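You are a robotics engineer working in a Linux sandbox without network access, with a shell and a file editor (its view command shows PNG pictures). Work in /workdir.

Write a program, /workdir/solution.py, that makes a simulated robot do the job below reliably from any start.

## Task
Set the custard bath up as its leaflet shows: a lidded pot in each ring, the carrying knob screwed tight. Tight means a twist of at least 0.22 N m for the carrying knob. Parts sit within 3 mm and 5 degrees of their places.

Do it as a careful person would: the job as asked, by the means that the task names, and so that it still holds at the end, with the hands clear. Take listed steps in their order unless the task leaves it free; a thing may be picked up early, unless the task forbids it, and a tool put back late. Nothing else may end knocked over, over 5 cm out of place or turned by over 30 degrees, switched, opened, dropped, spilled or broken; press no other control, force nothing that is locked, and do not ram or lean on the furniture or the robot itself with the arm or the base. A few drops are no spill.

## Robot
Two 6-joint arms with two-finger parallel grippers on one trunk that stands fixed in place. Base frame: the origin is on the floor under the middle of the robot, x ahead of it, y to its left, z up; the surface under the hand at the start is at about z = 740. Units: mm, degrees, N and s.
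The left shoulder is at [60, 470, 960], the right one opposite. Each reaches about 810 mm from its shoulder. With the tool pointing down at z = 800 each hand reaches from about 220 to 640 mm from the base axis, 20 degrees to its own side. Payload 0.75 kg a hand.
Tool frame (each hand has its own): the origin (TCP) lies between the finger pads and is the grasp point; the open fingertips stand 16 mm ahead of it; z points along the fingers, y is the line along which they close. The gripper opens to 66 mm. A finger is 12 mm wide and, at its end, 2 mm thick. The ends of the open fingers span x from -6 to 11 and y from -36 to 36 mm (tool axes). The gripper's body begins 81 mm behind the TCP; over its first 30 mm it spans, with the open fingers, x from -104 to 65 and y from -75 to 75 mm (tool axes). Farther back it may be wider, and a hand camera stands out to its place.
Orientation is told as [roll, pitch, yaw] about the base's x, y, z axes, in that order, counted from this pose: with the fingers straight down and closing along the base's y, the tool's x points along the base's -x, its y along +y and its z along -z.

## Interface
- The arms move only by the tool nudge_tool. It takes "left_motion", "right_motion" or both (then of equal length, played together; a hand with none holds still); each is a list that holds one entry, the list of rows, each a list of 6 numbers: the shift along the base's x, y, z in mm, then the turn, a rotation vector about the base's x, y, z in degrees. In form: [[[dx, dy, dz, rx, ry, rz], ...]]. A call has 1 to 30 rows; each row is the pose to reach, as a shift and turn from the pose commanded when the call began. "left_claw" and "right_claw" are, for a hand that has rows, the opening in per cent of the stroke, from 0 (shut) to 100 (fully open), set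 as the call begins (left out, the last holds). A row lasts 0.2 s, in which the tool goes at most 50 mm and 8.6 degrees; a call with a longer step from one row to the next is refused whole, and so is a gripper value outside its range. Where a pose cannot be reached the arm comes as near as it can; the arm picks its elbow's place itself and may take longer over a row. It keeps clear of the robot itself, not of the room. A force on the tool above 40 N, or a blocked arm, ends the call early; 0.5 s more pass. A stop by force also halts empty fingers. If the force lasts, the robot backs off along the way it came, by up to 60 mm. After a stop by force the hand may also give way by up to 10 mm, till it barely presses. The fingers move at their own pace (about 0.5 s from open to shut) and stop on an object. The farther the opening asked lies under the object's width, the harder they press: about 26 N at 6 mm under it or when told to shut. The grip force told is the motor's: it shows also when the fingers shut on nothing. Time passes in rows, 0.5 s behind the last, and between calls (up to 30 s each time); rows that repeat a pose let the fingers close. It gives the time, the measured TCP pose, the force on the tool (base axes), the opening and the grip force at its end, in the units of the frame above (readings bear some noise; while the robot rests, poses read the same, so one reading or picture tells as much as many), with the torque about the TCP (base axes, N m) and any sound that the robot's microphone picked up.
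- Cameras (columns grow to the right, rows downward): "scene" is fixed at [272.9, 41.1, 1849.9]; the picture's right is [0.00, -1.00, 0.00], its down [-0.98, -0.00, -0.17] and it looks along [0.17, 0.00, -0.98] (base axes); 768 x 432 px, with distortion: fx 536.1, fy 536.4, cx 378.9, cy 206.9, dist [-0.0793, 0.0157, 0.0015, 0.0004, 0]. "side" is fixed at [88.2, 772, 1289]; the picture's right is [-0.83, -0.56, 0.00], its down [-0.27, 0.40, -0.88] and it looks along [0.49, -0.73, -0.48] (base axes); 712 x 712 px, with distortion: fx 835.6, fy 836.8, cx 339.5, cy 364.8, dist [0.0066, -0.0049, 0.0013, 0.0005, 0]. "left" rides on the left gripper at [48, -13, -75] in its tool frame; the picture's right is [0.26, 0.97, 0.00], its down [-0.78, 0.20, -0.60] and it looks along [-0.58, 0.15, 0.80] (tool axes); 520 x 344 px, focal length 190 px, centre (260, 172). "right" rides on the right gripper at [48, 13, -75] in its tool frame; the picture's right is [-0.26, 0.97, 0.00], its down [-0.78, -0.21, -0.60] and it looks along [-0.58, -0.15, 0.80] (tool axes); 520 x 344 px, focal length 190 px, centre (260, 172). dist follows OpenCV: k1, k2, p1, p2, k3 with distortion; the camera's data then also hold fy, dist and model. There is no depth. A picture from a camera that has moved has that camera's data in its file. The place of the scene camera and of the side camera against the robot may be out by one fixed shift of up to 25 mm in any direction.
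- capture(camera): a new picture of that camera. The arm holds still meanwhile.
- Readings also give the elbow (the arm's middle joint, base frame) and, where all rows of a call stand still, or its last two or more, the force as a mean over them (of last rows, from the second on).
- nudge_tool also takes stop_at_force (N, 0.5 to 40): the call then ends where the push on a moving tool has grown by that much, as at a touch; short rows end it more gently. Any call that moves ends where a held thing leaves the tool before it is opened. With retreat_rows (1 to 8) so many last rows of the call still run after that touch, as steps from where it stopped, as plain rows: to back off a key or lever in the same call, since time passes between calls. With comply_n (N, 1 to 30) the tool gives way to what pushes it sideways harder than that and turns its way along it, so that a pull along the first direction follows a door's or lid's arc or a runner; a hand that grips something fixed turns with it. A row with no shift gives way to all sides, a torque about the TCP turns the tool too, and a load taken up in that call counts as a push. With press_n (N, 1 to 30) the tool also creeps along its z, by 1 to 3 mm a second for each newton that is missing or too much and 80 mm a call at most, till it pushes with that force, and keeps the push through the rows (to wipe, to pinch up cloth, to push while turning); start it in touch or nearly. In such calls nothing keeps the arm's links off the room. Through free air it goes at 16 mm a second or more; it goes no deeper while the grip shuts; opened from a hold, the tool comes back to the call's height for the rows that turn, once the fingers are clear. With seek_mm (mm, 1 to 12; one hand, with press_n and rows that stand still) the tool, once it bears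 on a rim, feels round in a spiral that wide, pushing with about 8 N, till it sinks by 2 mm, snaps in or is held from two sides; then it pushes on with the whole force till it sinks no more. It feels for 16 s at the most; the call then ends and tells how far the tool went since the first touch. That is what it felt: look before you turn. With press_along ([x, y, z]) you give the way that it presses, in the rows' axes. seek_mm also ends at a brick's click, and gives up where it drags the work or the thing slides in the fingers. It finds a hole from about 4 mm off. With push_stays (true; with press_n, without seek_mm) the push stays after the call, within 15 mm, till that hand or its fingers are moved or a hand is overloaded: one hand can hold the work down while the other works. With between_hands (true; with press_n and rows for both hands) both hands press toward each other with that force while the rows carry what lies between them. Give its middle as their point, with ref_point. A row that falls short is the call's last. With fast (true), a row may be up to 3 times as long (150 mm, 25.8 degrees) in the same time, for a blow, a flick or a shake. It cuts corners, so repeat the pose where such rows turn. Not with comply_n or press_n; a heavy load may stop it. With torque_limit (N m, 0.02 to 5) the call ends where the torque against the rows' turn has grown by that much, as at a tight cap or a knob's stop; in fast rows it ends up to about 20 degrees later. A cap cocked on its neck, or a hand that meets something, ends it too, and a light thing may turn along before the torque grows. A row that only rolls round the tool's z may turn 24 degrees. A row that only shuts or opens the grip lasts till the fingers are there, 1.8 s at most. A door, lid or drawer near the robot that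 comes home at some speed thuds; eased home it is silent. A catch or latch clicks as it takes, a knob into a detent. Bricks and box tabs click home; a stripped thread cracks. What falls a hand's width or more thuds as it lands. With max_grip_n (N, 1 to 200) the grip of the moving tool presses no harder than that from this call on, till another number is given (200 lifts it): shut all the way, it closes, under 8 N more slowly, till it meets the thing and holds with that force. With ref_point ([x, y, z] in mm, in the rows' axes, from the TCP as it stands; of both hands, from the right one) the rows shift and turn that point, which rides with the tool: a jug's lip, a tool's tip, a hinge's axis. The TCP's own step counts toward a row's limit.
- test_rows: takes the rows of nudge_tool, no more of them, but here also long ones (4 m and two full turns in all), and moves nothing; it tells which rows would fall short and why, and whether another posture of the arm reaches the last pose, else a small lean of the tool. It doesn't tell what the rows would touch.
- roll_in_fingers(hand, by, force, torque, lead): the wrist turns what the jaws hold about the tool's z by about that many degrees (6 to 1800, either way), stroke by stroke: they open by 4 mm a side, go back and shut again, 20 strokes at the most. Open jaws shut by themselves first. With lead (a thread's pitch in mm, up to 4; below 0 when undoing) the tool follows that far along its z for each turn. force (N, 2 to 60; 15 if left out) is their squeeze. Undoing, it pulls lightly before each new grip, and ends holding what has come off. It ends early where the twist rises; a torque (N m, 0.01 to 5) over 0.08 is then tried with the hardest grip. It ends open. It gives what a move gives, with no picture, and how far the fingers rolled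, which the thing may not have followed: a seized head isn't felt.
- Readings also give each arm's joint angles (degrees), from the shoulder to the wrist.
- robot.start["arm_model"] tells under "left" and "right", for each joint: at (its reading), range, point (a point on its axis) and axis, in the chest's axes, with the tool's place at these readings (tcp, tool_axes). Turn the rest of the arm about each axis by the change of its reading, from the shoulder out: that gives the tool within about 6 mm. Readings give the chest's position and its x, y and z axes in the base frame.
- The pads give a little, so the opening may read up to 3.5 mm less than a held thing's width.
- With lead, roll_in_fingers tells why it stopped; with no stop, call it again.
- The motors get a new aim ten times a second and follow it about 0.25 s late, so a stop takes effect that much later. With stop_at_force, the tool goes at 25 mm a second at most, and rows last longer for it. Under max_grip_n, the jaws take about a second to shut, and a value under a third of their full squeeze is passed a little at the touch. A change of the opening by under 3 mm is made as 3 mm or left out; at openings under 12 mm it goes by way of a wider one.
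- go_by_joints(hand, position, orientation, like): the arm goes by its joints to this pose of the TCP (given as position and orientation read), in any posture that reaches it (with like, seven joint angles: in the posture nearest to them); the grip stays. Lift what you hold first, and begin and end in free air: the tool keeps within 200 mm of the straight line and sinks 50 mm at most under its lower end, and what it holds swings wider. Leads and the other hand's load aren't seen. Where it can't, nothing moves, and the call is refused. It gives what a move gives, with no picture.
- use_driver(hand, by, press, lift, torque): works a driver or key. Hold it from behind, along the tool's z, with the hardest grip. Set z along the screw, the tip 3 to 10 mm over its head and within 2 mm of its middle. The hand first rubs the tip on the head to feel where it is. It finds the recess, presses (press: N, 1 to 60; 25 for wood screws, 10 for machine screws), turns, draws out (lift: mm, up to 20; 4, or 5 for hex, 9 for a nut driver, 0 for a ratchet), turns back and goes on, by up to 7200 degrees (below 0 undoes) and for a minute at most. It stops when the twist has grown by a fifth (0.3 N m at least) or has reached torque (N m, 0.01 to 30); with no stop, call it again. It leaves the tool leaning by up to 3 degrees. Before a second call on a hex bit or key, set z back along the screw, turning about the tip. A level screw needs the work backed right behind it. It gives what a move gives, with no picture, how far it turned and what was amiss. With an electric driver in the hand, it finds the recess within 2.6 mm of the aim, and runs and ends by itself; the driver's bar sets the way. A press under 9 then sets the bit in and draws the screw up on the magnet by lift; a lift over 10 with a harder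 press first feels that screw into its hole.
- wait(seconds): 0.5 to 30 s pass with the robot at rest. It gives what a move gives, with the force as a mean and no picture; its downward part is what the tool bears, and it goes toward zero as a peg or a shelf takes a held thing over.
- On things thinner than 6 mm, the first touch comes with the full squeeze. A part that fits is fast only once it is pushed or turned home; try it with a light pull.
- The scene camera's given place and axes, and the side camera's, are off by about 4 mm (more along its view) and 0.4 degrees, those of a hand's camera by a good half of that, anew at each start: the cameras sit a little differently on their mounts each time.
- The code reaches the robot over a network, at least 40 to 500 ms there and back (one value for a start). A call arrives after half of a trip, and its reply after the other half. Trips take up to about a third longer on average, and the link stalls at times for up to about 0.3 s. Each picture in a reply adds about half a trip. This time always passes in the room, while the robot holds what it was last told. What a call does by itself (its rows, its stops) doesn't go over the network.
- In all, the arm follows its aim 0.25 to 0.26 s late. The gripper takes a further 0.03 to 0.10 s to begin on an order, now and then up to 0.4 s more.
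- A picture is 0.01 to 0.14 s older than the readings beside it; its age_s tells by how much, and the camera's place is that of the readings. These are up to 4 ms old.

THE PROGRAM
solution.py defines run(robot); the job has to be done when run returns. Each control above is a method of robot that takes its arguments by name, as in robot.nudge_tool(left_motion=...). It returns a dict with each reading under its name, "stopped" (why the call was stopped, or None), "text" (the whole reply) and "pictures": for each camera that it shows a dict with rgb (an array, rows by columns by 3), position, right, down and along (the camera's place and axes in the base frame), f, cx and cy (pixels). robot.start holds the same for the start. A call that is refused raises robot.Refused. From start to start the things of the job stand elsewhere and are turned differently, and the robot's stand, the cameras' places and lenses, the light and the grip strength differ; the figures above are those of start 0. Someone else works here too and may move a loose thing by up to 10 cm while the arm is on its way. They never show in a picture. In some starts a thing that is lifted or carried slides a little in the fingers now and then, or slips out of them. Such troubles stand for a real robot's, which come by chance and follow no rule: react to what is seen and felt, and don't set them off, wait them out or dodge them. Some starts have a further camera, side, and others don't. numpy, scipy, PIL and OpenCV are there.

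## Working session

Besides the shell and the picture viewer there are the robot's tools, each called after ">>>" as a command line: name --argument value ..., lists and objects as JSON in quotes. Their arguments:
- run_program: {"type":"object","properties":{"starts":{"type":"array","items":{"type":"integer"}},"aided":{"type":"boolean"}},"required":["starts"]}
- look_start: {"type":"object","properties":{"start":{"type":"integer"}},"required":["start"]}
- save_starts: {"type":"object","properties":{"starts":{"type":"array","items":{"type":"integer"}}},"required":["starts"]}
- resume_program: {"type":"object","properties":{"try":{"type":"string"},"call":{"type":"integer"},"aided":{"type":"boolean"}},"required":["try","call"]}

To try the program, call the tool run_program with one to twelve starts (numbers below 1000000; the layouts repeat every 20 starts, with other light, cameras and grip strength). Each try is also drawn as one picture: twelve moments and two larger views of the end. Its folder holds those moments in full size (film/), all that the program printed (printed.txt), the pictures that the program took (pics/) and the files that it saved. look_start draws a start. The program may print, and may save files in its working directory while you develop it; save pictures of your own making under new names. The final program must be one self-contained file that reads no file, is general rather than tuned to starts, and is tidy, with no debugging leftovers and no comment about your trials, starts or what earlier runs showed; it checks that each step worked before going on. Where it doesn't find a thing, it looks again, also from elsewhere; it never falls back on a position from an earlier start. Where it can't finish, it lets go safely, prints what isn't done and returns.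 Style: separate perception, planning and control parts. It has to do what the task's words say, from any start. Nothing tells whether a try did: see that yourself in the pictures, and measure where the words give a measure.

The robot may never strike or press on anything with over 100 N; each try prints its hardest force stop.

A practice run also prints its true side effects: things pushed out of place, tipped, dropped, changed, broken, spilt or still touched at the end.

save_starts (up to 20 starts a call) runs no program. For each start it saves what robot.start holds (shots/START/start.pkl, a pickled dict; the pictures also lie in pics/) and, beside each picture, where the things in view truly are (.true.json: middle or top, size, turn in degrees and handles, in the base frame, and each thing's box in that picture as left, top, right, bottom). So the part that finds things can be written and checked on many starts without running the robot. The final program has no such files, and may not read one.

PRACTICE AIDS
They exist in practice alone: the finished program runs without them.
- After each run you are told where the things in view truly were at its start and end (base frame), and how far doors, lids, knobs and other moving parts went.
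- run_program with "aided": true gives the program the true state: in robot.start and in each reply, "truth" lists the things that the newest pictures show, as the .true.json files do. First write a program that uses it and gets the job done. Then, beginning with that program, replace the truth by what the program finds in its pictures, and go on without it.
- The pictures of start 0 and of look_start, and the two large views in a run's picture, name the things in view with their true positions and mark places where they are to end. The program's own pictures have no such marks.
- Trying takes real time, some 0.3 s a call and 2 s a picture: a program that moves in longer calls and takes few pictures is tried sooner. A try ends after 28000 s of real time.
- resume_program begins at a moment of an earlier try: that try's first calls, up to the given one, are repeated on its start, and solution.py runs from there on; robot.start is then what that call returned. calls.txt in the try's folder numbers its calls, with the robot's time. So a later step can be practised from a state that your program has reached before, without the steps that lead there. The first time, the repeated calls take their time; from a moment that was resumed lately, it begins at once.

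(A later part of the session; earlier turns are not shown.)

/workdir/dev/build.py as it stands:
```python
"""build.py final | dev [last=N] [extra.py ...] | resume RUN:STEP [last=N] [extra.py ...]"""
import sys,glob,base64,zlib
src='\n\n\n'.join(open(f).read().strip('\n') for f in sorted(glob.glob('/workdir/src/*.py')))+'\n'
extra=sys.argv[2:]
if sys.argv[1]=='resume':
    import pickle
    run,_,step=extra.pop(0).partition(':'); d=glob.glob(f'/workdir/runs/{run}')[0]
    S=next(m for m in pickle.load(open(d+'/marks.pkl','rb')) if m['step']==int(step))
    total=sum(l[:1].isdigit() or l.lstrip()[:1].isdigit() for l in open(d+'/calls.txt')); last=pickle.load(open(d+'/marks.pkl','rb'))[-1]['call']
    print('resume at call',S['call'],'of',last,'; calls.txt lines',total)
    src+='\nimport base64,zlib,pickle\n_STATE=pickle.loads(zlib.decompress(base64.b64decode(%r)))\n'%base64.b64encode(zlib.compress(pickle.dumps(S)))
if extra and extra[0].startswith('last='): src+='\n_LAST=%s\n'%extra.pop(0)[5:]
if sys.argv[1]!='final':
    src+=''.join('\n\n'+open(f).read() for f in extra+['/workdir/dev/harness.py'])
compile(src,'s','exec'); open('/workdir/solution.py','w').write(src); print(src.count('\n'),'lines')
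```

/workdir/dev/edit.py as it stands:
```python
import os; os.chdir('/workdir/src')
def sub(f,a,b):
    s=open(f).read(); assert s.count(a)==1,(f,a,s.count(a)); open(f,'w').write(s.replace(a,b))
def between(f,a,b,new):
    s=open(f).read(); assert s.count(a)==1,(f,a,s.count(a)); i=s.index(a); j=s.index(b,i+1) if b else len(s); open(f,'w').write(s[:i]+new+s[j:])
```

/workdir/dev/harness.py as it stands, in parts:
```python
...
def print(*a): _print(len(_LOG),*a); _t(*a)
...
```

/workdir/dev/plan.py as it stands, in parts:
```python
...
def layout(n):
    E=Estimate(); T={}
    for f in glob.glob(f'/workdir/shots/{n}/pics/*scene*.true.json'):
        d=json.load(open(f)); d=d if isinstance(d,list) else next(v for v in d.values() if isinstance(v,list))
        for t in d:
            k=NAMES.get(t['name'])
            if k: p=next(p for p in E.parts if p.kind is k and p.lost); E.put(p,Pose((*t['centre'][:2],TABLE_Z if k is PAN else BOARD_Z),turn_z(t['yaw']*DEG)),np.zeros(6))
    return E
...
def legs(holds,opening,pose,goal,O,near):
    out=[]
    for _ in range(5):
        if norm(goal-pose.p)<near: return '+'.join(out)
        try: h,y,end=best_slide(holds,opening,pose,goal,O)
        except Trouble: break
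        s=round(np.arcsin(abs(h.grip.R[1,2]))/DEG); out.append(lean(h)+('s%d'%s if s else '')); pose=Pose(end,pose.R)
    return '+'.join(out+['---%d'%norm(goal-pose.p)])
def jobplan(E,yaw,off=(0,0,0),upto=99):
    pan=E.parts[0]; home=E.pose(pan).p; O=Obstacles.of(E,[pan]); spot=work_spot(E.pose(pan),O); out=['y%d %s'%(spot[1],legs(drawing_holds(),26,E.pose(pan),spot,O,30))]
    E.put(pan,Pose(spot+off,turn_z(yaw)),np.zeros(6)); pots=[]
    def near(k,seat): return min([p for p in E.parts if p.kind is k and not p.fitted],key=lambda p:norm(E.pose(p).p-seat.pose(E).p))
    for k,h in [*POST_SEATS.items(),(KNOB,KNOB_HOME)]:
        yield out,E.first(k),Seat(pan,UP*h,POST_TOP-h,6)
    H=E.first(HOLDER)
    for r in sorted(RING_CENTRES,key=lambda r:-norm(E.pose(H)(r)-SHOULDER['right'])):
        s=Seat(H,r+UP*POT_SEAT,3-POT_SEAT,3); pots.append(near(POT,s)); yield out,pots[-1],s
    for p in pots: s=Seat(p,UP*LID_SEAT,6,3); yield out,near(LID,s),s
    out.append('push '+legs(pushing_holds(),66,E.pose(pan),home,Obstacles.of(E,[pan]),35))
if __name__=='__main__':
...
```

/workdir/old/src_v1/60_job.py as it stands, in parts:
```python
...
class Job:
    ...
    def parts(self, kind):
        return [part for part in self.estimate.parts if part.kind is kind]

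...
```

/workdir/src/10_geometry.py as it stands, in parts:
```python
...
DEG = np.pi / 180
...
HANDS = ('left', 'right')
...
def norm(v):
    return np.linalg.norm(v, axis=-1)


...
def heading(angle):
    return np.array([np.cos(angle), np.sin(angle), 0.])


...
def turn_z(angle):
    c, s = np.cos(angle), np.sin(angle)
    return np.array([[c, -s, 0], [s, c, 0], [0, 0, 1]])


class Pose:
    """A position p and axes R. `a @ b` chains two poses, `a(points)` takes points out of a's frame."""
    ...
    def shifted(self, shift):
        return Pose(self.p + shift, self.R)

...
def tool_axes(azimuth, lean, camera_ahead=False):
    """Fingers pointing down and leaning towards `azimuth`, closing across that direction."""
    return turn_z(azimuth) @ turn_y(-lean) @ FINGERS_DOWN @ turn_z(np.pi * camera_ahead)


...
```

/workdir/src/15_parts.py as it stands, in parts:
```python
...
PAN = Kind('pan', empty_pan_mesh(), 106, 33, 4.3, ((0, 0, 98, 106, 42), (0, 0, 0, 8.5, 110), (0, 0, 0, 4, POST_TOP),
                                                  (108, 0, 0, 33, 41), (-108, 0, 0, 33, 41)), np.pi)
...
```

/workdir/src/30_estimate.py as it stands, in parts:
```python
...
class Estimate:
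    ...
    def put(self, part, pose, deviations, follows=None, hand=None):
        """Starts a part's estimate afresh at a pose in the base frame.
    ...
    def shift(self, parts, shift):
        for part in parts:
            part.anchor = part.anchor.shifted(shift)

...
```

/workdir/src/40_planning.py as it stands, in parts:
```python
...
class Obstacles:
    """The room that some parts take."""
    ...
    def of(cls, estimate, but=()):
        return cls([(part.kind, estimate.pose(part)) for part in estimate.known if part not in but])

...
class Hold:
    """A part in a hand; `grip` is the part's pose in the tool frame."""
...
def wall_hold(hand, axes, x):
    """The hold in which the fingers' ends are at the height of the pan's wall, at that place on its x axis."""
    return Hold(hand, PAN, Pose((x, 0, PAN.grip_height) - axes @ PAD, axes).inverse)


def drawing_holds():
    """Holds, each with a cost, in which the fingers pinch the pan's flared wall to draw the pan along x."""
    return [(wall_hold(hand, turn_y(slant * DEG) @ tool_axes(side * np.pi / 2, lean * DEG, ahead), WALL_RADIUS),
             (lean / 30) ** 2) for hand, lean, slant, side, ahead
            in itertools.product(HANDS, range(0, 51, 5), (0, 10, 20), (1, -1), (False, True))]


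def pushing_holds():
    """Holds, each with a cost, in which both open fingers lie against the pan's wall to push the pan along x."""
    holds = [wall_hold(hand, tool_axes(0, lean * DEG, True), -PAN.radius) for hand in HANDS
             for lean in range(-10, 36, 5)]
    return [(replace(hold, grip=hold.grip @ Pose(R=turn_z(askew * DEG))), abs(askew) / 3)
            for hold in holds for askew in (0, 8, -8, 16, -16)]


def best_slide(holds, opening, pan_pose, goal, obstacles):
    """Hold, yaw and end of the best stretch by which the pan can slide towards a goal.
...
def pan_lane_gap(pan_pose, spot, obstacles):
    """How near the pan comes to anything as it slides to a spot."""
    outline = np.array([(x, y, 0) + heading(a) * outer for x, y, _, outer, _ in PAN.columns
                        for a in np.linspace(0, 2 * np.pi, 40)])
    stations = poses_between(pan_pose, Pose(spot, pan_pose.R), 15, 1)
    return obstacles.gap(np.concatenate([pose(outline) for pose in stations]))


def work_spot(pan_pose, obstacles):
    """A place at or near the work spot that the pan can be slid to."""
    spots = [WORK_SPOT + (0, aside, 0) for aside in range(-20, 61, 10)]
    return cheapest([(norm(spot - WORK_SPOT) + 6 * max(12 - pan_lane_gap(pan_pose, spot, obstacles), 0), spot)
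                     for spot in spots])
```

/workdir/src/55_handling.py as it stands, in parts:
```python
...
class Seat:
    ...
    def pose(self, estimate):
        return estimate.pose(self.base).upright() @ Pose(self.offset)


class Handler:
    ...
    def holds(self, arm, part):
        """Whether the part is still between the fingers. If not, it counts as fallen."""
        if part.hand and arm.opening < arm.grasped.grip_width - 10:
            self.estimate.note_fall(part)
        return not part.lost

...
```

>>> run_program --starts '[42,44,33,50]' --aided true

```text
start 42: the program ran to its end; ended at 555 s after 286 calls; force stops 0; side effects: none; picture: runs/027_start42/film.png
truly, at the start (base frame, mm): water bath pan middle [542.0, -19.0, 802.0], turned -81.0 degrees; perforated steel trivet middle [588.0, 345.0, 764.0], turned -97.0 degrees; spacer sleeve middle [608.0, 197.0, 757.0], turned -97.0 degrees; four-ring pot holder middle [606.0, -387.0, 783.0], turned -88.0 degrees; custard pot middle [530.0, -235.0, 779.0], turned -88.0 degrees; pot lid middle [500.0, 209.0, 765.0], turned -97.0 degrees; custard pot middle [445.0, -238.0, 779.0], turned -88.0 degrees; pot lid middle [426.0, 223.0, 765.0], turned -97.0 degrees; custard pot middle [449.0, -323.0, 779.0], turned -88.0 degrees; pot lid middle [436.0, 307.0, 765.0], turned -97.0 degrees; custard pot middle [452.0, -408.0, 779.0], turned -88.0 degrees; pot lid middle [446.0, 392.0, 765.0], turned -97.0 degrees; carrying knob middle [630.0, -236.0, 764.0], turned -88.0 degrees; pot board middle [549.0, -334.0, 745.0], turned -88.0 degrees; trivet board middle [540.0, 310.0, 745.0], turned -97.0 degrees
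truly, at the end (base frame, mm): water bath pan middle [350.0, -40.0, 802.0], turned -100.0 degrees; perforated steel trivet middle [588.0, 345.0, 764.0], turned -97.0 degrees; spacer sleeve middle [608.0, 197.0, 757.0], turned -97.0 degrees; four-ring pot holder middle [606.0, -387.0, 783.0], turned -88.0 degrees; custard pot middle [530.0, -235.0, 779.0], turned -88.0 degrees; pot lid middle [500.0, 209.0, 765.0], turned -97.0 degrees; custard pot middle [445.0, -238.0, 779.0], turned -88.0 degrees; pot lid middle [426.0, 223.0, 765.0], turned -97.0 degrees; custard pot middle [449.0, -323.0, 779.0], turned -88.0 degrees; pot lid middle [436.0, 307.0, 765.0], turned -97.0 degrees; custard pot middle [452.0, -408.0, 779.0], turned -88.0 degrees; pot lid middle [446.0, 392.0, 765.0], turned -97.0 degrees; carrying knob middle [630.0, -236.0, 764.0], turned -88.0 degrees; checked napkin middle [475.0, -644.0, 758.0], its own corners [[512.0, -611.0, 741.0], [571.0, -702.0, 741.0], [487.0, -741.0, 741.0], [345.0, -535.0, 741.0]], 28% lying open; pot board middle [549.0, -334.0, 745.0], turned -88.0 degrees; trivet board middle [540.0, 310.0, 745.0], turned -97.0 degrees
53 drawn [346.8 -54.6] -88 home [540.5 -13.4 740. ]
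78 back [527.1 -19.7] -88
105 drawn [349.4 -55.4] -88 home [540.5 -13.4 740. ]
153 pushed 648 -48 -> [638.  -36.9] -92
202 drawn [347.6 -59. ] -96 home [648. -48. 740.]
245 pushed 385 45 -> [376.6  13.2] -96
286 drawn [350.9 -36.4] -100 home [385.  45. 740.]
286 pics 104 clock 554 real s 603 cpu 27

start 44: the program ran to its end; ended at 426 s after 241 calls; force stops 0; side effects: none; picture: runs/027_start44/film.png
truly, at the start (base frame, mm): water bath pan middle [479.0, -23.0, 802.0], turned -82.0 degrees; perforated steel trivet middle [579.0, 346.0, 764.0], turned -92.0 degrees; spacer sleeve middle [613.0, 200.0, 757.0], turned -92.0 degrees; four-ring pot holder middle [600.0, -389.0, 783.0], turned -89.0 degrees; custard pot middle [527.0, -235.0, 779.0], turned -89.0 degrees; pot lid middle [505.0, 203.0, 765.0], turned -92.0 degrees; custard pot middle [442.0, -237.0, 779.0], turned -89.0 degrees; pot lid middle [430.0, 210.0, 765.0], turned -92.0 degrees; custard pot middle [444.0, -322.0, 779.0], turned -89.0 degrees; pot lid middle [432.0, 295.0, 765.0], turned -92.0 degrees; custard pot middle [446.0, -407.0, 779.0], turned -89.0 degrees; pot lid middle [434.0, 380.0, 765.0], turned -92.0 degrees; carrying knob middle [627.0, -238.0, 764.0], turned -89.0 degrees; pot board middle [544.0, -335.0, 745.0], turned -89.0 degrees; trivet board middle [535.0, 307.0, 745.0], turned -92.0 degrees; checked napkin middle [475.0, -644.0, 758.0], its own corners [[512.0, -611.0, 741.0], [571.0, -702.0, 741.0], [487.0, -741.0, 741.0], [345.0, -535.0, 741.0]], 28% lying open
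truly, at the end (base frame, mm): water bath pan middle [414.0, 10.0, 802.0], turned -79.0 degrees; perforated steel trivet middle [579.0, 346.0, 764.0], turned -92.0 degrees; spacer sleeve middle [613.0, 200.0, 757.0], turned -92.0 degrees; four-ring pot holder middle [600.0, -389.0, 783.0], turned -89.0 degrees; custard pot middle [527.0, -235.0, 779.0], turned -89.0 degrees; pot lid middle [505.0, 203.0, 765.0], turned -92.0 degrees; custard pot middle [442.0, -237.0, 779.0], turned -89.0 degrees; pot lid middle [430.0, 210.0, 765.0], turned -92.0 degrees; custard pot middle [444.0, -322.0, 779.0], turned -89.0 degrees; pot lid middle [432.0, 295.0, 765.0], turned -92.0 degrees; custard pot middle [446.0, -407.0, 779.0], turned -89.0 degrees; pot lid middle [434.0, 380.0, 765.0], turned -92.0 degrees; carrying knob middle [627.0, -238.0, 764.0], turned -89.0 degrees; checked napkin middle [475.0, -644.0, 758.0], its own corners [[512.0, -611.0, 741.0], [571.0, -702.0, 741.0], [487.0, -741.0, 741.0], [345.0, -535.0, 741.0]], 28% lying open; pot board middle [544.0, -335.0, 745.0], turned -89.0 degrees; trivet board middle [535.0, 307.0, 745.0], turned -92.0 degrees
49 drawn [352.8 -58.3] -86 home [473.3 -22.5 740. ]
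72 back [476.5 -23.5] -84
100 drawn [342.2 -55. ] -87 home [473.3 -22.5 740. ]
148 pushed 648 -48 -> [631.1 -36.4] -81
197 drawn [346.  -59.3] -80 home [648. -48. 740.]
236 no hand can slide the pan; trying again
237 no hand can slide the pan; trying again
238 no hand can slide the pan; trying again
239 no hand can slide the pan; trying again
240 no hand can slide the pan; trying again
241 Giving up: no hand can slide the pan. Not done: left; draw.
241 pics 91 clock 424 real s 472 cpu 26

start 33: the program ran to its end; ended at 522 s after 312 calls; force stops 0; side effects: none; picture: runs/027_start33/film.png
truly, at the start (base frame, mm): water bath pan middle [568.0, -27.0, 802.0], turned -94.0 degrees; perforated steel trivet middle [598.0, 330.0, 764.0], turned -90.0 degrees; spacer sleeve middle [635.0, 185.0, 757.0], turned -90.0 degrees; four-ring pot holder middle [614.0, -396.0, 783.0], turned -88.0 degrees; custard pot middle [539.0, -243.0, 779.0], turned -88.0 degrees; pot lid middle [527.0, 185.0, 765.0], turned -90.0 degrees; custard pot middle [454.0, -246.0, 779.0], turned -88.0 degrees; pot lid middle [452.0, 190.0, 765.0], turned -90.0 degrees; custard pot middle [457.0, -331.0, 779.0], turned -88.0 degrees; pot lid middle [452.0, 275.0, 765.0], turned -90.0 degrees; custard pot middle [459.0, -416.0, 779.0], turned -88.0 degrees; pot lid middle [452.0, 360.0, 765.0], turned -90.0 degrees; carrying knob middle [639.0, -245.0, 764.0], turned -88.0 degrees; pot board middle [557.0, -343.0, 745.0], turned -88.0 degrees
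truly, at the end (base frame, mm): water bath pan middle [351.0, -33.0, 802.0], turned -99.0 degrees; perforated steel trivet middle [598.0, 330.0, 764.0], turned -90.0 degrees; spacer sleeve middle [635.0, 185.0, 757.0], turned -90.0 degrees; four-ring pot holder middle [614.0, -396.0, 783.0], turned -88.0 degrees; custard pot middle [539.0, -243.0, 779.0], turned -88.0 degrees; pot lid middle [527.0, 185.0, 765.0], turned -90.0 degrees; custard pot middle [454.0, -246.0, 779.0], turned -88.0 degrees; pot lid middle [452.0, 190.0, 765.0], turned -90.0 degrees; custard pot middle [457.0, -331.0, 779.0], turned -88.0 degrees; pot lid middle [452.0, 275.0, 765.0], turned -90.0 degrees; custard pot middle [459.0, -416.0, 779.0], turned -88.0 degrees; pot lid middle [452.0, 360.0, 765.0], turned -90.0 degrees; carrying knob middle [639.0, -245.0, 764.0], turned -88.0 degrees; checked napkin middle [475.0, -644.0, 758.0], its own corners [[512.0, -611.0, 741.0], [571.0, -702.0, 741.0], [487.0, -741.0, 741.0], [345.0, -535.0, 741.0]], 28% lying open; pot board middle [557.0, -343.0, 745.0], turned -88.0 degrees; trivet board middle [555.0, 290.0, 745.0], turned -90.0 degrees
76 drawn [347.2 -53.9] 85 home [567.4 -29.2 740. ]
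103 back [569.6 -27.9] 84
131 drawn [343.9 -54.6] 89 home [567.4 -29.2 740. ]
178 pushed 648 -48 -> [631.1 -35.5] 84
228 drawn [350.6 -59.4] 84 home [648. -48. 740.]
270 pushed 385 45 -> [375.7  12. ] 84
312 drawn [351.7 -31.3] 81 home [385.  45. 740.]
312 pics 113 clock 522 real s 585 cpu 30

start 50: the program ran to its end; ended at 487 s after 287 calls; force stops 0; side effects: none; picture: runs/027_start50/film.png
truly, at the start (base frame, mm): water bath pan middle [568.0, -16.0, 802.0], turned -87.0 degrees; perforated steel trivet middle [591.0, 351.0, 764.0], turned -93.0 degrees; spacer sleeve middle [621.0, 205.0, 757.0], turned -93.0 degrees; four-ring pot holder middle [600.0, -395.0, 783.0], turned -90.0 degrees; custard pot middle [532.0, -239.0, 779.0], turned -90.0 degrees; pot lid middle [514.0, 210.0, 765.0], turned -93.0 degrees; custard pot middle [447.0, -238.0, 779.0], turned -90.0 degrees; pot lid middle [439.0, 218.0, 765.0], turned -93.0 degrees; custard pot middle [446.0, -323.0, 779.0], turned -90.0 degrees; pot lid middle [443.0, 303.0, 765.0], turned -93.0 degrees; custard pot middle [445.0, -408.0, 779.0], turned -90.0 degrees; pot lid middle [447.0, 388.0, 765.0], turned -93.0 degrees; carrying knob middle [632.0, -245.0, 764.0], turned -90.0 degrees; pot board middle [546.0, -339.0, 745.0], turned -90.0 degrees
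truly, at the end (base frame, mm): water bath pan middle [349.0, -36.0, 802.0], turned -95.0 degrees; perforated steel trivet middle [591.0, 351.0, 764.0], turned -93.0 degrees; spacer sleeve middle [621.0, 205.0, 757.0], turned -93.0 degrees; four-ring pot holder middle [600.0, -395.0, 783.0], turned -90.0 degrees; custard pot middle [532.0, -239.0, 779.0], turned -90.0 degrees; pot lid middle [514.0, 210.0, 765.0], turned -93.0 degrees; custard pot middle [447.0, -238.0, 779.0], turned -90.0 degrees; pot lid middle [439.0, 218.0, 765.0], turned -93.0 degrees; custard pot middle [446.0, -323.0, 779.0], turned -90.0 degrees; pot lid middle [443.0, 303.0, 765.0], turned -93.0 degrees; custard pot middle [445.0, -408.0, 779.0], turned -90.0 degrees; pot lid middle [447.0, 388.0, 765.0], turned -93.0 degrees; carrying knob middle [632.0, -245.0, 764.0], turned -90.0 degrees; checked napkin middle [475.0, -644.0, 758.0], its own corners [[512.0, -611.0, 741.0], [571.0, -702.0, 741.0], [487.0, -741.0, 741.0], [345.0, -535.0, 741.0]], 28% lying open; pot board middle [546.0, -339.0, 745.0], turned -90.0 degrees; trivet board middle [546.0, 313.0, 745.0], turned -93.0 degrees
53 drawn [351.  -54.8] -91 home [572.4 -14.7 740. ]
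80 back [573.7 -15.2] -93
108 drawn [349.5 -54. ] -91 home [572.4 -14.7 740. ]
157 pushed 648 -48 -> [631.6 -34.6] -96
206 drawn [350.1 -59. ] -97 home [648. -48. 740.]
248 pushed 385 45 -> [377.   12.5] -97
287 drawn [352.9 -36.5] -95 home [385.  45. 740.]
287 pics 105 clock 487 real s 538 cpu 27
```

```bash
cd /workdir/dev && cat > panmc.py <<'E'
"""random moves of the pan by up to 100 mm: is there a way to draw it and push it back loaded"""
from plan import *
rs=np.random.RandomState(int(sys.argv[1])); bad=0; N=0; used={}
while N<int(sys.argv[2]):
    n=rs.randint(20); E=layout(n); pan=E.parts[0]; O=Obstacles.of(E,[pan]); pose=E.pose(pan).shifted(rs.uniform(70,100)*heading(rs.uniform(0,7)))
    if pan_lane_gap(pose,pose.p,O)<0 or norm(pose.p[:2]-(718,max(50,pose.p[1])))<105: continue
    N+=1; spot=work_spot(pose,O); a=legs(drawing_holds(),26,pose,spot,O,30)
    for out,part,seat in jobplan(E,pose.yaw+rs.uniform(-8,3)*DEG,spot-work_spot(E.pose(pan),O)+np.r_[rs.uniform(-6,6,2),0]): E.put(part,seat.pose(E),np.zeros(6)); part.fitted=True
    b=[]
    for _ in range(5):
        p=E.pose(pan)
        if norm(p.p-pose.p)<35: break
        try: h,y,end=best_slide(pushing_holds(),66,p,pose.p,Obstacles.of(E,[pan]))
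        except Trouble: b.append('---%d'%norm(p.p-pose.p)); break
        b.append(lean(h)+('' if h.grip.R[0,0]>0 else 'B')); E.shift(E.bath,end-p.p)
    b='+'.join(b)
    if '---' in a+b or 'B' in b: bad+='---' in a+b; print(n,pose.p[:2].round(),round(pose.yaw/DEG),a,'/',b,flush=True)
print('bad',bad,'of',N)
E
sed -i "s/^    out.append('push '+legs/    if __name__=='__main__': out.append('push '+legs/" plan.py
export OMP_NUM_THREADS=1; (python panmc.py 1 110 > /tmp/a1.txt & python panmc.py 2 110 > /tmp/a2.txt; wait); cat /tmp/a1.txt /tmp/a2.txt
python - <<'E'
from edit import *
between('40_planning.py',"    holds = [wall_hold(hand, tool_axes(0, lean * DEG, True)","def best_slide(",'''    holds = []
    for hand, lean, ahead, askew in itertools.product(HANDS, range(-10, 36, 5), (False, True), range(-16, 17, 8)):
        grip = wall_hold(hand, tool_axes(0, lean * DEG, ahead), -PAN.radius).grip @ Pose(R=turn_z(askew * DEG))
        holds.append((Hold(hand, PAN, grip), abs(askew) / 3 + 15 * (not ahead)))
    return holds


''')
E
(python panmc.py 1 110 > /tmp/a1.txt & python panmc.py 2 110 > /tmp/a2.txt; wait); echo; cat /tmp/a1.txt /tmp/a2.txt
```

```text
bad 0 of 110
bad 0 of 110

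bad 0 of 110
bad 0 of 110
```

```bash
cd /workdir/dev && python - <<'E'
from edit import *
between('40_planning.py',"    holds = []\n    for hand, lean, ahead, askew","def best_slide(",'''    holds = []
    for hand, lean, askew in itertools.product(HANDS, range(-10, 36, 5), range(-16, 17, 8)):
        grip = wall_hold(hand, tool_axes(0, lean * DEG, True), -PAN.radius).grip @ Pose(R=turn_z(askew * DEG))
        holds.append((Hold(hand, PAN, grip), abs(askew) / 3))
    return holds


''')
E
export OMP_NUM_THREADS=1; (python plan.py 0 2 4 9 10 > /tmp/a1.txt & python plan.py 13 16 17 25 33 > /tmp/a2.txt; wait); cat /tmp/a1.txt /tmp/a2.txt | awk -F'|' '{print $1 "|" $NF}'; cd ..; awk 'length>120 {print FILENAME": "FNR}' src/*.py; python dev/build.py final && python dev/unused.py && rm -rf old/src_v34 && cp -r src old/src_v34 && cp solution.py old/solution_v34.py
```

```text
0 -88 y-55 r15 | push r5 22
2 -93 y-55 r15 | push r0 23
4 -67 y-55 r0 | push r0 25
9 -114 y-55 r15 | push r5 22
10 -76 y-55 r20 | push r5+---70 25
13 -76 y-55 r20 | push r5 24
16 -104 y-55 r20 | push r5 22
17 -100 y-55 r10 | push r0 22
25 -57 y-55 r5 | push r0 25
33 -113 y-55 r20 | push r5 22
2283 lines
unused def run
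749 # How far an arm's readings may be from the truth: joint offsets, bending under the arm's weight, the hand's
```

```bash
cd /workdir/dev && export OMP_NUM_THREADS=1 && sed 's/rs.uniform(70,100)/rs.uniform(0,8)/; s/rs.uniform(-8,3)\*DEG/rs.uniform(-20,20)*DEG/; s/or .B. in b/or "+" in b/' panmc.py > /tmp/panmc0.py && cp /tmp/panmc0.py panmc0.py && python panmc0.py 3 120 | tail -8; rm panmc0.py; cmp ../solution.py ../old/solution_v34.py && echo final-in-place
```

```text
bad 0 of 120
final-in-place
```

>>> run_program --starts '[52,53,54,55,56,57,58,59,60,62]' --aided false

```text
start 52: the program ran to its end; ended at 1076 s after 547 calls; force stops 0; side effects: none; picture: runs/028_start52/film.png
truly, at the start (base frame, mm): water bath pan middle [539.0, -25.0, 802.0], turned -85.0 degrees; perforated steel trivet middle [587.0, 324.0, 764.0], turned -89.0 degrees; spacer sleeve middle [625.0, 179.0, 757.0], turned -89.0 degrees; four-ring pot holder middle [596.0, -390.0, 783.0], turned -88.0 degrees; custard pot middle [521.0, -238.0, 779.0], turned -88.0 degrees; pot lid middle [517.0, 178.0, 765.0], turned -89.0 degrees; custard pot middle [436.0, -240.0, 779.0], turned -88.0 degrees; pot lid middle [442.0, 182.0, 765.0], turned -89.0 degrees; custard pot middle [439.0, -325.0, 779.0], turned -88.0 degrees; pot lid middle [441.0, 267.0, 765.0], turned -89.0 degrees; custard pot middle [441.0, -410.0, 779.0], turned -88.0 degrees; pot lid middle [440.0, 352.0, 765.0], turned -89.0 degrees; carrying knob middle [621.0, -239.0, 764.0], turned -88.0 degrees; pot board middle [539.0, -337.0, 745.0], turned -88.0 degrees; trivet board middle [544.0, 283.0, 745.0], turned -89.0 degrees
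truly, at the end (base frame, mm): water bath pan middle [520.0, -29.0, 802.0], turned -87.0 degrees; perforated steel trivet middle [520.0, -29.0, 759.0], turned 168.0 degrees; spacer sleeve middle [520.0, -29.0, 780.0], turned -156.0 degrees; four-ring pot holder middle [520.0, -30.0, 820.0], turned -87.0 degrees; custard pot middle [477.0, 9.0, 783.0], turned -155.0 degrees; pot lid middle [477.0, 8.0, 821.0], turned -106.0 degrees; custard pot middle [559.0, 12.0, 783.0], turned 85.0 degrees; pot lid middle [560.0, 11.0, 821.0], turned -166.0 degrees; custard pot middle [563.0, -70.0, 783.0], turned -6.0 degrees; pot lid middle [563.0, -69.0, 821.0], turned -37.0 degrees; custard pot middle [480.0, -71.0, 783.0], turned -46.0 degrees; pot lid middle [479.0, -72.0, 821.0], turned 93.0 degrees; carrying knob middle [520.0, -29.0, 868.0], turned 120.0 degrees; checked napkin middle [475.0, -644.0, 758.0], its own corners [[512.0, -611.0, 741.0], [571.0, -702.0, 741.0], [487.0, -741.0, 741.0], [345.0, -535.0, 741.0]], 28% lying open; pot board middle [539.0, -337.0, 745.0], turned -88.0 degrees; trivet board middle [544.0, 283.0, 745.0], turned -89.0 degrees

start 53: the program ran to its end; ended at 1074 s after 585 calls; force stops 0; side effects: none; picture: runs/028_start53/film.png
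truly, at the start (base frame, mm): water bath pan middle [568.0, -28.0, 802.0], turned -94.0 degrees; perforated steel trivet middle [598.0, 330.0, 764.0], turned -90.0 degrees; spacer sleeve middle [635.0, 185.0, 757.0], turned -90.0 degrees; four-ring pot holder middle [614.0, -396.0, 783.0], turned -88.0 degrees; custard pot middle [539.0, -243.0, 779.0], turned -88.0 degrees; pot lid middle [527.0, 185.0, 765.0], turned -90.0 degrees; custard pot middle [454.0, -246.0, 779.0], turned -88.0 degrees; pot lid middle [452.0, 190.0, 765.0], turned -90.0 degrees; custard pot middle [456.0, -331.0, 779.0], turned -88.0 degrees; pot lid middle [452.0, 275.0, 765.0], turned -90.0 degrees; custard pot middle [459.0, -416.0, 779.0], turned -88.0 degrees; pot lid middle [452.0, 360.0, 765.0], turned -90.0 degrees; carrying knob middle [639.0, -245.0, 764.0], turned -88.0 degrees; pot board middle [557.0, -343.0, 745.0], turned -88.0 degrees; trivet board middle [555.0, 290.0, 745.0], turned -90.0 degrees; checked napkin middle [475.0, -644.0, 758.0], its own corners [[512.0, -611.0, 741.0], [571.0, -702.0, 741.0], [487.0, -741.0, 741.0], [345.0, -535.0, 741.0]], 28% lying open
truly, at the end (base frame, mm): water bath pan middle [568.0, -28.0, 802.0], turned -101.0 degrees; perforated steel trivet middle [568.0, -28.0, 759.0], turned -143.0 degrees; spacer sleeve middle [568.0, -28.0, 780.0], turned -155.0 degrees; four-ring pot holder middle [568.0, -28.0, 820.0], turned -11.0 degrees; custard pot middle [535.0, 19.0, 783.0], turned -158.0 degrees; pot lid middle [535.0, 20.0, 821.0], turned -118.0 degrees; custard pot middle [615.0, 3.0, 783.0], turned 74.0 degrees; pot lid middle [615.0, 3.0, 821.0], turned -48.0 degrees; custard pot middle [600.0, -77.0, 783.0], turned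 24.0 degrees; pot lid middle [600.0, -77.0, 821.0], turned -118.0 degrees; custard pot middle [519.0, -62.0, 783.0], turned -57.0 degrees; pot lid middle [519.0, -63.0, 821.0], turned 81.0 degrees; carrying knob middle [568.0, -28.0, 868.0], turned 41.0 degrees; checked napkin middle [475.0, -644.0, 758.0], its own corners [[512.0, -611.0, 741.0], [571.0, -702.0, 741.0], [487.0, -741.0, 741.0], [345.0, -535.0, 741.0]], 28% lying open; pot board middle [557.0, -343.0, 745.0], turned -88.0 degrees; trivet board middle [555.0, 290.0, 745.0], turned -90.0 degrees

start 54: the program ran to its end; ended at 1040 s after 554 calls; force stops 0; side effects: none; picture: runs/028_start54/film.png
truly, at the start (base frame, mm): water bath pan middle [557.0, -17.0, 802.0], turned -88.0 degrees; perforated steel trivet middle [601.0, 348.0, 764.0], turned -99.0 degrees; spacer sleeve middle [615.0, 199.0, 757.0], turned -99.0 degrees; four-ring pot holder middle [597.0, -390.0, 783.0], turned -94.0 degrees; custard pot middle [538.0, -230.0, 779.0], turned -94.0 degrees; pot lid middle [508.0, 216.0, 765.0], turned -99.0 degrees; custard pot middle [454.0, -224.0, 779.0], turned -94.0 degrees; pot lid middle [435.0, 233.0, 765.0], turned -99.0 degrees; custard pot middle [447.0, -309.0, 779.0], turned -94.0 degrees; pot lid middle [448.0, 317.0, 765.0], turned -99.0 degrees; custard pot middle [441.0, -393.0, 779.0], turned -94.0 degrees; pot lid middle [461.0, 401.0, 765.0], turned -99.0 degrees; carrying knob middle [638.0, -243.0, 764.0], turned -94.0 degrees; pot board middle [546.0, -331.0, 745.0], turned -94.0 degrees; trivet board middle [552.0, 316.0, 745.0], turned -99.0 degrees
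truly, at the end (base frame, mm): water bath pan middle [555.0, -22.0, 802.0], turned -89.0 degrees; perforated steel trivet middle [555.0, -21.0, 759.0], turned 163.0 degrees; spacer sleeve middle [556.0, -21.0, 780.0], turned -129.0 degrees; four-ring pot holder middle [556.0, -21.0, 820.0], turned 1.0 degrees; custard pot middle [513.0, 18.0, 783.0], turned -165.0 degrees; pot lid middle [513.0, 17.0, 821.0], turned -109.0 degrees; custard pot middle [597.0, 20.0, 783.0], turned -113.0 degrees; pot lid middle [597.0, 19.0, 821.0], turned -129.0 degrees; custard pot middle [597.0, -62.0, 783.0], turned -14.0 degrees; pot lid middle [597.0, -61.0, 821.0], turned -89.0 degrees; custard pot middle [515.0, -64.0, 783.0], turned -54.0 degrees; pot lid middle [514.0, -64.0, 821.0], turned 71.0 degrees; carrying knob middle [555.0, -22.0, 868.0], turned 44.0 degrees; checked napkin middle [475.0, -644.0, 758.0], its own corners [[512.0, -611.0, 741.0], [571.0, -702.0, 741.0], [487.0, -741.0, 741.0], [345.0, -535.0, 741.0]], 28% lying open; pot board middle [546.0, -331.0, 745.0], turned -94.0 degrees; trivet board middle [552.0, 316.0, 745.0], turned -99.0 degrees

start 55: the program ran to its end; ended at 1257 s after 563 calls; force stops 0; side effects: none; picture: runs/028_start55/film.png
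truly, at the start (base frame, mm): water bath pan middle [499.0, -16.0, 802.0], turned -84.0 degrees; perforated steel trivet middle [594.0, 342.0, 764.0], turned -95.0 degrees; spacer sleeve middle [617.0, 194.0, 757.0], turned -95.0 degrees; four-ring pot holder middle [617.0, -391.0, 783.0], turned -86.0 degrees; custard pot middle [537.0, -241.0, 779.0], turned -86.0 degrees; pot lid middle [510.0, 204.0, 765.0], turned -95.0 degrees; custard pot middle [452.0, -247.0, 779.0], turned -86.0 degrees; pot lid middle [435.0, 216.0, 765.0], turned -95.0 degrees; custard pot middle [457.0, -332.0, 779.0], turned -86.0 degrees; pot lid middle [443.0, 301.0, 765.0], turned -95.0 degrees; custard pot middle [463.0, -417.0, 779.0], turned -86.0 degrees; pot lid middle [451.0, 386.0, 765.0], turned -95.0 degrees; carrying knob middle [637.0, -240.0, 764.0], turned -86.0 degrees; pot board middle [558.0, -340.0, 745.0], turned -86.0 degrees; checked napkin middle [475.0, -644.0, 758.0], its own corners [[512.0, -611.0, 741.0], [571.0, -702.0, 741.0], [487.0, -741.0, 741.0], [345.0, -535.0, 741.0]], 28% lying open; trivet board middle [547.0, 306.0, 745.0], turned -95.0 degrees
truly, at the end (base frame, mm): water bath pan middle [569.0, -59.0, 802.0], turned -82.0 degrees; perforated steel trivet middle [569.0, -59.0, 759.0], turned -143.0 degrees; spacer sleeve middle [569.0, -60.0, 780.0], turned -123.0 degrees; four-ring pot holder middle [569.0, -60.0, 820.0], turned 8.0 degrees; custard pot middle [522.0, -27.0, 783.0], turned -143.0 degrees; pot lid middle [522.0, -27.0, 821.0], turned -103.0 degrees; custard pot middle [604.0, -14.0, 783.0], turned 86.0 degrees; pot lid middle [604.0, -15.0, 821.0], turned -163.0 degrees; custard pot middle [615.0, -94.0, 783.0],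 turned -6.0 degrees; pot lid middle [615.0, -95.0, 821.0], turned -63.0 degrees; custard pot middle [535.0, -106.0, 783.0], turned -35.0 degrees; pot lid middle [534.0, -106.0, 821.0], turned 83.0 degrees; carrying knob middle [569.0, -59.0, 868.0], turned -52.0 degrees; checked napkin middle [475.0, -644.0, 758.0], its own corners [[512.0, -611.0, 741.0], [571.0, -702.0, 741.0], [487.0, -741.0, 741.0], [345.0, -535.0, 741.0]], 28% lying open; pot board middle [558.0, -340.0, 745.0], turned -86.0 degrees; trivet board middle [547.0, 306.0, 745.0], turned -95.0 degrees
the pan is not where it should be; trying again

start 56: the program ran to its end; ended at 1047 s after 572 calls; force stops 0; side effects: none; picture: runs/028_start56/film.png
truly, at the start (base frame, mm): water bath pan middle [556.0, -14.0, 802.0], turned -84.0 degrees; perforated steel trivet middle [590.0, 342.0, 764.0], turned -92.0 degrees; spacer sleeve middle [621.0, 195.0, 757.0], turned -92.0 degrees; four-ring pot holder middle [609.0, -394.0, 783.0], turned -95.0 degrees; custard pot middle [554.0, -233.0, 779.0], turned -95.0 degrees; pot lid middle [513.0, 199.0, 765.0], turned -92.0 degrees; custard pot middle [470.0, -225.0, 779.0], turned -95.0 degrees; pot lid middle [439.0, 208.0, 765.0], turned -92.0 degrees; custard pot middle [462.0, -310.0, 779.0], turned -95.0 degrees; pot lid middle [442.0, 292.0, 765.0], turned -92.0 degrees; custard pot middle [454.0, -395.0, 779.0], turned -95.0 degrees; pot lid middle [445.0, 377.0, 765.0], turned -92.0 degrees; carrying knob middle [653.0, -248.0, 764.0], turned -95.0 degrees; trivet board middle [545.0, 303.0, 745.0], turned -92.0 degrees; pot board middle [560.0, -334.0, 745.0], turned -95.0 degrees
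truly, at the end (base frame, mm): water bath pan middle [555.0, -19.0, 802.0], turned -90.0 degrees; perforated steel trivet middle [555.0, -18.0, 759.0], turned -144.0 degrees; spacer sleeve middle [555.0, -20.0, 780.0], turned -122.0 degrees; four-ring pot holder middle [555.0, -19.0, 820.0], turned 0.0 degrees; custard pot middle [596.0, -62.0, 783.0], turned 5.0 degrees; pot lid middle [513.0, 22.0, 821.0], turned -101.0 degrees; custard pot middle [597.0, 21.0, 783.0], turned 75.0 degrees; pot lid middle [596.0, 22.0, 821.0], turned -131.0 degrees; custard pot middle [514.0, 22.0, 783.0], turned -174.0 degrees; pot lid middle [596.0, -62.0, 821.0], turned -41.0 degrees; custard pot middle [513.0, -61.0, 783.0], turned -56.0 degrees; pot lid middle [512.0, -61.0, 821.0], turned 78.0 degrees; carrying knob middle [555.0, -19.0, 868.0], turned 110.0 degrees; checked napkin middle [475.0, -644.0, 758.0], its own corners [[512.0, -611.0, 741.0], [571.0, -702.0, 741.0], [487.0, -741.0, 741.0], [345.0, -535.0, 741.0]], 28% lying open; pot board middle [560.0, -334.0, 745.0], turned -95.0 degrees; trivet board middle [545.0, 303.0, 745.0], turned -92.0 degrees
the knob is not where it should be; trying again

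start 57: the program ran to its end; ended at 1002 s after 557 calls; force stops 0; side effects: none; picture: runs/028_start57/film.png
truly, at the start (base frame, mm): water bath pan middle [524.0, -18.0, 802.0], turned -84.0 degrees; perforated steel trivet middle [572.0, 352.0, 764.0], turned -86.0 degrees; spacer sleeve middle [618.0, 209.0, 757.0], turned -86.0 degrees; four-ring pot holder middle [602.0, -382.0, 783.0], turned -92.0 degrees; custard pot middle [539.0, -225.0, 779.0], turned -92.0 degrees; pot lid middle [510.0, 203.0, 765.0], turned -86.0 degrees; custard pot middle [454.0, -221.0, 779.0], turned -92.0 degrees; pot lid middle [435.0, 203.0, 765.0], turned -86.0 degrees; custard pot middle [450.0, -306.0, 779.0], turned -92.0 degrees; pot lid middle [429.0, 288.0, 765.0], turned -86.0 degrees; custard pot middle [447.0, -391.0, 779.0], turned -92.0 degrees; pot lid middle [424.0, 373.0, 765.0], turned -86.0 degrees; carrying knob middle [638.0, -234.0, 764.0], turned -92.0 degrees; pot board middle [550.0, -325.0, 745.0], turned -92.0 degrees
truly, at the end (base frame, mm): water bath pan middle [516.0, -17.0, 802.0], turned -90.0 degrees; perforated steel trivet middle [516.0, -17.0, 759.0], turned -37.0 degrees; spacer sleeve middle [516.0, -18.0, 780.0], turned -77.0 degrees; four-ring pot holder middle [516.0, -17.0, 820.0], turned 0.0 degrees; custard pot middle [558.0, -59.0, 783.0], turned 17.0 degrees; pot lid middle [477.0, 22.0, 821.0], turned -115.0 degrees; custard pot middle [557.0, 24.0, 783.0], turned 78.0 degrees; pot lid middle [557.0, 23.0, 821.0], turned -176.0 degrees; custard pot middle [476.0, 23.0, 783.0], turned -161.0 degrees; pot lid middle [558.0, -60.0, 821.0], turned -66.0 degrees; custard pot middle [475.0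, -59.0, 783.0], turned -51.0 degrees; pot lid middle [474.0, -60.0, 821.0], turned 95.0 degrees; carrying knob middle [516.0, -17.0, 868.0], turned 43.0 degrees; checked napkin middle [475.0, -644.0, 758.0], its own corners [[512.0, -611.0, 741.0], [571.0, -702.0, 741.0], [487.0, -741.0, 741.0], [345.0, -535.0, 741.0]], 28% lying open; trivet board middle [531.0, 309.0, 745.0], turned -86.0 degrees; pot board middle [550.0, -325.0, 745.0], turned -92.0 degrees
the pot is not where it should be; trying again

start 58: the program ran to its end; ended at 1063 s after 544 calls; force stops 0; side effects: none; picture: runs/028_start58/film.png
truly, at the start (base frame, mm): water bath pan middle [507.0, -14.0, 802.0], turned -86.0 degrees; perforated steel trivet middle [602.0, 354.0, 764.0], turned -98.0 degrees; spacer sleeve middle [619.0, 205.0, 757.0], turned -98.0 degrees; four-ring pot holder middle [612.0, -376.0, 783.0], turned -88.0 degrees; custard pot middle [536.0, -224.0, 779.0], turned -88.0 degrees; pot lid middle [512.0, 220.0, 765.0], turned -98.0 degrees; custard pot middle [451.0, -227.0, 779.0], turned -88.0 degrees; pot lid middle [438.0, 235.0, 765.0], turned -98.0 degrees; custard pot middle [455.0, -312.0, 779.0], turned -88.0 degrees; pot lid middle [450.0, 319.0, 765.0], turned -98.0 degrees; custard pot middle [458.0, -397.0, 779.0], turned -88.0 degrees; pot lid middle [462.0, 404.0, 765.0], turned -98.0 degrees; carrying knob middle [636.0, -225.0, 764.0], turned -88.0 degrees; pot board middle [555.0, -323.0, 745.0], turned -88.0 degrees
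truly, at the end (base frame, mm): water bath pan middle [517.0, -14.0, 802.0], turned -83.0 degrees; perforated steel trivet middle [517.0, -14.0, 759.0], turned 168.0 degrees; spacer sleeve middle [517.0, -13.0, 780.0], turned -124.0 degrees; four-ring pot holder middle [516.0, -14.0, 820.0], turned 7.0 degrees; custard pot middle [470.0, 20.0, 783.0], turned -151.0 degrees; pot lid middle [470.0, 20.0, 821.0], turned -113.0 degrees; custard pot middle [552.0, 32.0, 783.0], turned -103.0 degrees; pot lid middle [553.0, 30.0, 821.0], turned -123.0 degrees; custard pot middle [562.0, -52.0, 783.0], turned -2.0 degrees; pot lid middle [562.0, -52.0, 821.0], turned -50.0 degrees; custard pot middle [482.0, -59.0, 783.0], turned -35.0 degrees; pot lid middle [481.0, -59.0, 821.0], turned 82.0 degrees; carrying knob middle [517.0, -14.0, 868.0], turned 140.0 degrees; checked napkin middle [475.0, -644.0, 758.0], its own corners [[512.0, -611.0, 741.0], [571.0, -702.0, 741.0], [487.0, -741.0, 741.0], [345.0, -535.0, 741.0]], 28% lying open; pot board middle [555.0, -323.0, 745.0], turned -88.0 degrees; trivet board middle [554.0, 320.0, 745.0], turned -98.0 degrees

start 59: the program ran to its end; ended at 206 s after 79 calls; force stops 0; side effects: none; picture: runs/028_start59/film.png
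truly, at the start (base frame, mm): water bath pan middle [526.0, -21.0, 802.0], turned -87.0 degrees; perforated steel trivet middle [574.0, 347.0, 764.0], turned -89.0 degrees; spacer sleeve middle [614.0, 203.0, 757.0], turned -89.0 degrees; four-ring pot holder middle [596.0, -379.0, 783.0], turned -88.0 degrees; custard pot middle [519.0, -227.0, 779.0], turned -88.0 degrees; pot lid middle [506.0, 201.0, 765.0], turned -89.0 degrees; custard pot middle [435.0, -230.0, 779.0], turned -88.0 degrees; pot lid middle [431.0, 204.0, 765.0], turned -89.0 degrees; custard pot middle [438.0, -315.0, 779.0], turned -88.0 degrees; pot lid middle [429.0, 289.0, 765.0], turned -89.0 degrees; custard pot middle [442.0, -400.0, 779.0], turned -88.0 degrees; pot lid middle [428.0, 374.0, 765.0], turned -89.0 degrees; carrying knob middle [620.0, -228.0, 764.0], turned -88.0 degrees; pot board middle [539.0, -326.0, 745.0], turned -88.0 degrees; trivet board middle [532.0, 306.0, 745.0], turned -89.0 degrees
truly, at the end (base frame, mm): water bath pan middle [491.0, 27.0, 802.0], turned -87.0 degrees; perforated steel trivet middle [574.0, 347.0, 764.0], turned -89.0 degrees; spacer sleeve middle [614.0, 203.0, 757.0], turned -89.0 degrees; four-ring pot holder middle [596.0, -379.0, 783.0], turned -88.0 degrees; custard pot middle [519.0, -227.0, 779.0], turned -88.0 degrees; pot lid middle [506.0, 201.0, 765.0], turned -89.0 degrees; custard pot middle [435.0, -230.0, 779.0], turned -88.0 degrees; pot lid middle [431.0, 204.0, 765.0], turned -89.0 degrees; custard pot middle [438.0, -315.0, 779.0], turned -88.0 degrees; pot lid middle [429.0, 289.0, 765.0], turned -89.0 degrees; custard pot middle [442.0, -400.0, 779.0], turned -88.0 degrees; pot lid middle [428.0, 374.0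, 765.0], turned -89.0 degrees; carrying knob middle [620.0, -228.0, 764.0], turned -88.0 degrees; checked napkin middle [475.0, -644.0, 758.0], its own corners [[512.0, -611.0, 741.0], [571.0, -702.0, 741.0], [487.0, -741.0, 741.0], [345.0, -535.0, 741.0]], 28% lying open; pot board middle [539.0, -326.0, 745.0], turned -88.0 degrees; trivet board middle [532.0, 306.0, 745.0], turned -89.0 degrees
the pan is not where it should be; trying again
the pan is not where it should be; trying again
the pan is not where it should be; trying again
the pan is not where it should be; trying again
the pan is not where it should be; trying again
Giving up: the pan is not where it should be. Not done: draw the pan within reach; put the trivet on the post; put the sleeve on the post; put the holder on the post; start the knob on its thread; screw the knob tight; set pot 1 in its ring; set pot 2 in its ring; set pot 3 in its ring; set pot 4 in its ring; put the lid on pot 1; put the lid on pot 2; put the lid on pot 3; put the lid on pot 4; look the bath over; slide the pan back to where it stood; take the hands clear.

start 60: the program ran to its end; ended at 1191 s after 615 calls; force stops 0; side effects: none; picture: runs/028_start60/film.png
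truly, at the start (base frame, mm): water bath pan middle [546.0, -27.0, 802.0], turned -86.0 degrees; perforated steel trivet middle [583.0, 329.0, 764.0], turned -98.0 degrees; spacer sleeve middle [601.0, 181.0, 757.0], turned -98.0 degrees; four-ring pot holder middle [610.0, -385.0, 783.0], turned -90.0 degrees; custard pot middle [540.0, -230.0, 779.0], turned -90.0 degrees; pot lid middle [494.0, 195.0, 765.0], turned -98.0 degrees; custard pot middle [455.0, -230.0, 779.0], turned -90.0 degrees; pot lid middle [420.0, 210.0, 765.0], turned -98.0 degrees; custard pot middle [455.0, -315.0, 779.0], turned -90.0 degrees; pot lid middle [431.0, 294.0, 765.0], turned -98.0 degrees; custard pot middle [455.0, -400.0, 779.0], turned -90.0 degrees; pot lid middle [443.0, 379.0, 765.0], turned -98.0 degrees; carrying knob middle [640.0, -235.0, 764.0], turned -90.0 degrees; pot board middle [555.0, -330.0, 745.0], turned -90.0 degrees
truly, at the end (base frame, mm): water bath pan middle [540.0, -29.0, 802.0], turned -92.0 degrees; perforated steel trivet middle [540.0, -29.0, 759.0], turned -55.0 degrees; spacer sleeve middle [541.0, -29.0, 780.0], turned -127.0 degrees; four-ring pot holder middle [540.0, -29.0, 820.0], turned -2.0 degrees; custard pot middle [499.0, 13.0, 783.0], turned -159.0 degrees; pot lid middle [499.0, 13.0, 821.0], turned -117.0 degrees; custard pot middle [582.0, 10.0, 783.0], turned -98.0 degrees; pot lid middle [582.0, 9.0, 821.0], turned 147.0 degrees; custard pot middle [580.0, -73.0, 783.0], turned -9.0 degrees; pot lid middle [579.0, -73.0, 821.0], turned -47.0 degrees; custard pot middle [497.0, -67.0, 783.0], turned -51.0 degrees; pot lid middle [497.0, -67.0, 821.0], turned 73.0 degrees; carrying knob middle [540.0, -29.0, 868.0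], turned 136.0 degrees; checked napkin middle [475.0, -644.0, 758.0], its own corners [[512.0, -611.0, 741.0], [571.0, -702.0, 741.0], [487.0, -741.0, 741.0], [345.0, -535.0, 741.0]], 28% lying open; pot board middle [555.0, -330.0, 745.0], turned -90.0 degrees; trivet board middle [535.0, 295.0, 745.0], turned -98.0 degrees
the pot slipped out of the fingers; trying again
the lid slipped out of the fingers; trying again

start 62: the program ran to its end; ended at 1187 s after 643 calls; force stops 0; side effects: none; picture: runs/028_start62/film.png
truly, at the start (base frame, mm): water bath pan middle [542.0, -20.0, 802.0], turned -81.0 degrees; perforated steel trivet middle [588.0, 345.0, 764.0], turned -97.0 degrees; spacer sleeve middle [608.0, 197.0, 757.0], turned -97.0 degrees; four-ring pot holder middle [606.0, -387.0, 783.0], turned -88.0 degrees; custard pot middle [530.0, -235.0, 779.0], turned -88.0 degrees; pot lid middle [500.0, 209.0, 765.0], turned -97.0 degrees; custard pot middle [445.0, -238.0, 779.0], turned -88.0 degrees; pot lid middle [427.0, 223.0, 765.0], turned -97.0 degrees; custard pot middle [449.0, -323.0, 779.0], turned -88.0 degrees; pot lid middle [436.0, 307.0, 765.0], turned -97.0 degrees; custard pot middle [452.0, -408.0, 779.0], turned -88.0 degrees; pot lid middle [446.0, 392.0, 765.0], turned -97.0 degrees; carrying knob middle [630.0, -236.0, 764.0], turned -88.0 degrees; pot board middle [549.0, -334.0, 745.0], turned -88.0 degrees; trivet board middle [541.0, 310.0, 745.0], turned -97.0 degrees
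truly, at the end (base frame, mm): water bath pan middle [527.0, -25.0, 802.0], turned -87.0 degrees; perforated steel trivet middle [527.0, -25.0, 759.0], turned 175.0 degrees; spacer sleeve middle [528.0, -25.0, 780.0], turned -125.0 degrees; four-ring pot holder middle [526.0, -25.0, 820.0], turned 3.0 degrees; custard pot middle [483.0, 13.0, 783.0], turned -146.0 degrees; pot lid middle [484.0, 12.0, 821.0], turned -115.0 degrees; custard pot middle [565.0, 18.0, 783.0], turned -108.0 degrees; pot lid middle [566.0, 18.0, 821.0], turned -115.0 degrees; custard pot middle [569.0, -65.0, 783.0], turned 41.0 degrees; pot lid middle [569.0, -65.0, 821.0], turned -93.0 degrees; custard pot middle [487.0, -68.0, 783.0], turned -38.0 degrees; pot lid middle [487.0, -69.0, 821.0], turned 75.0 degrees; carrying knob middle [527.0, -25.0, 868.0], turned 114.0 degrees; checked napkin middle [475.0, -644.0, 758.0], its own corners [[512.0, -611.0, 741.0], [571.0, -702.0, 741.0], [487.0, -741.0, 741.0], [345.0, -535.0, 741.0]], 28% lying open; pot board middle [549.0, -334.0, 745.0], turned -88.0 degrees; trivet board middle [541.0, 310.0, 745.0], turned -97.0 degrees
the pot slipped out of the fingers; trying again
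the pot slipped out of the fingers; trying again
the lid slipped out of the fingers; trying again
```

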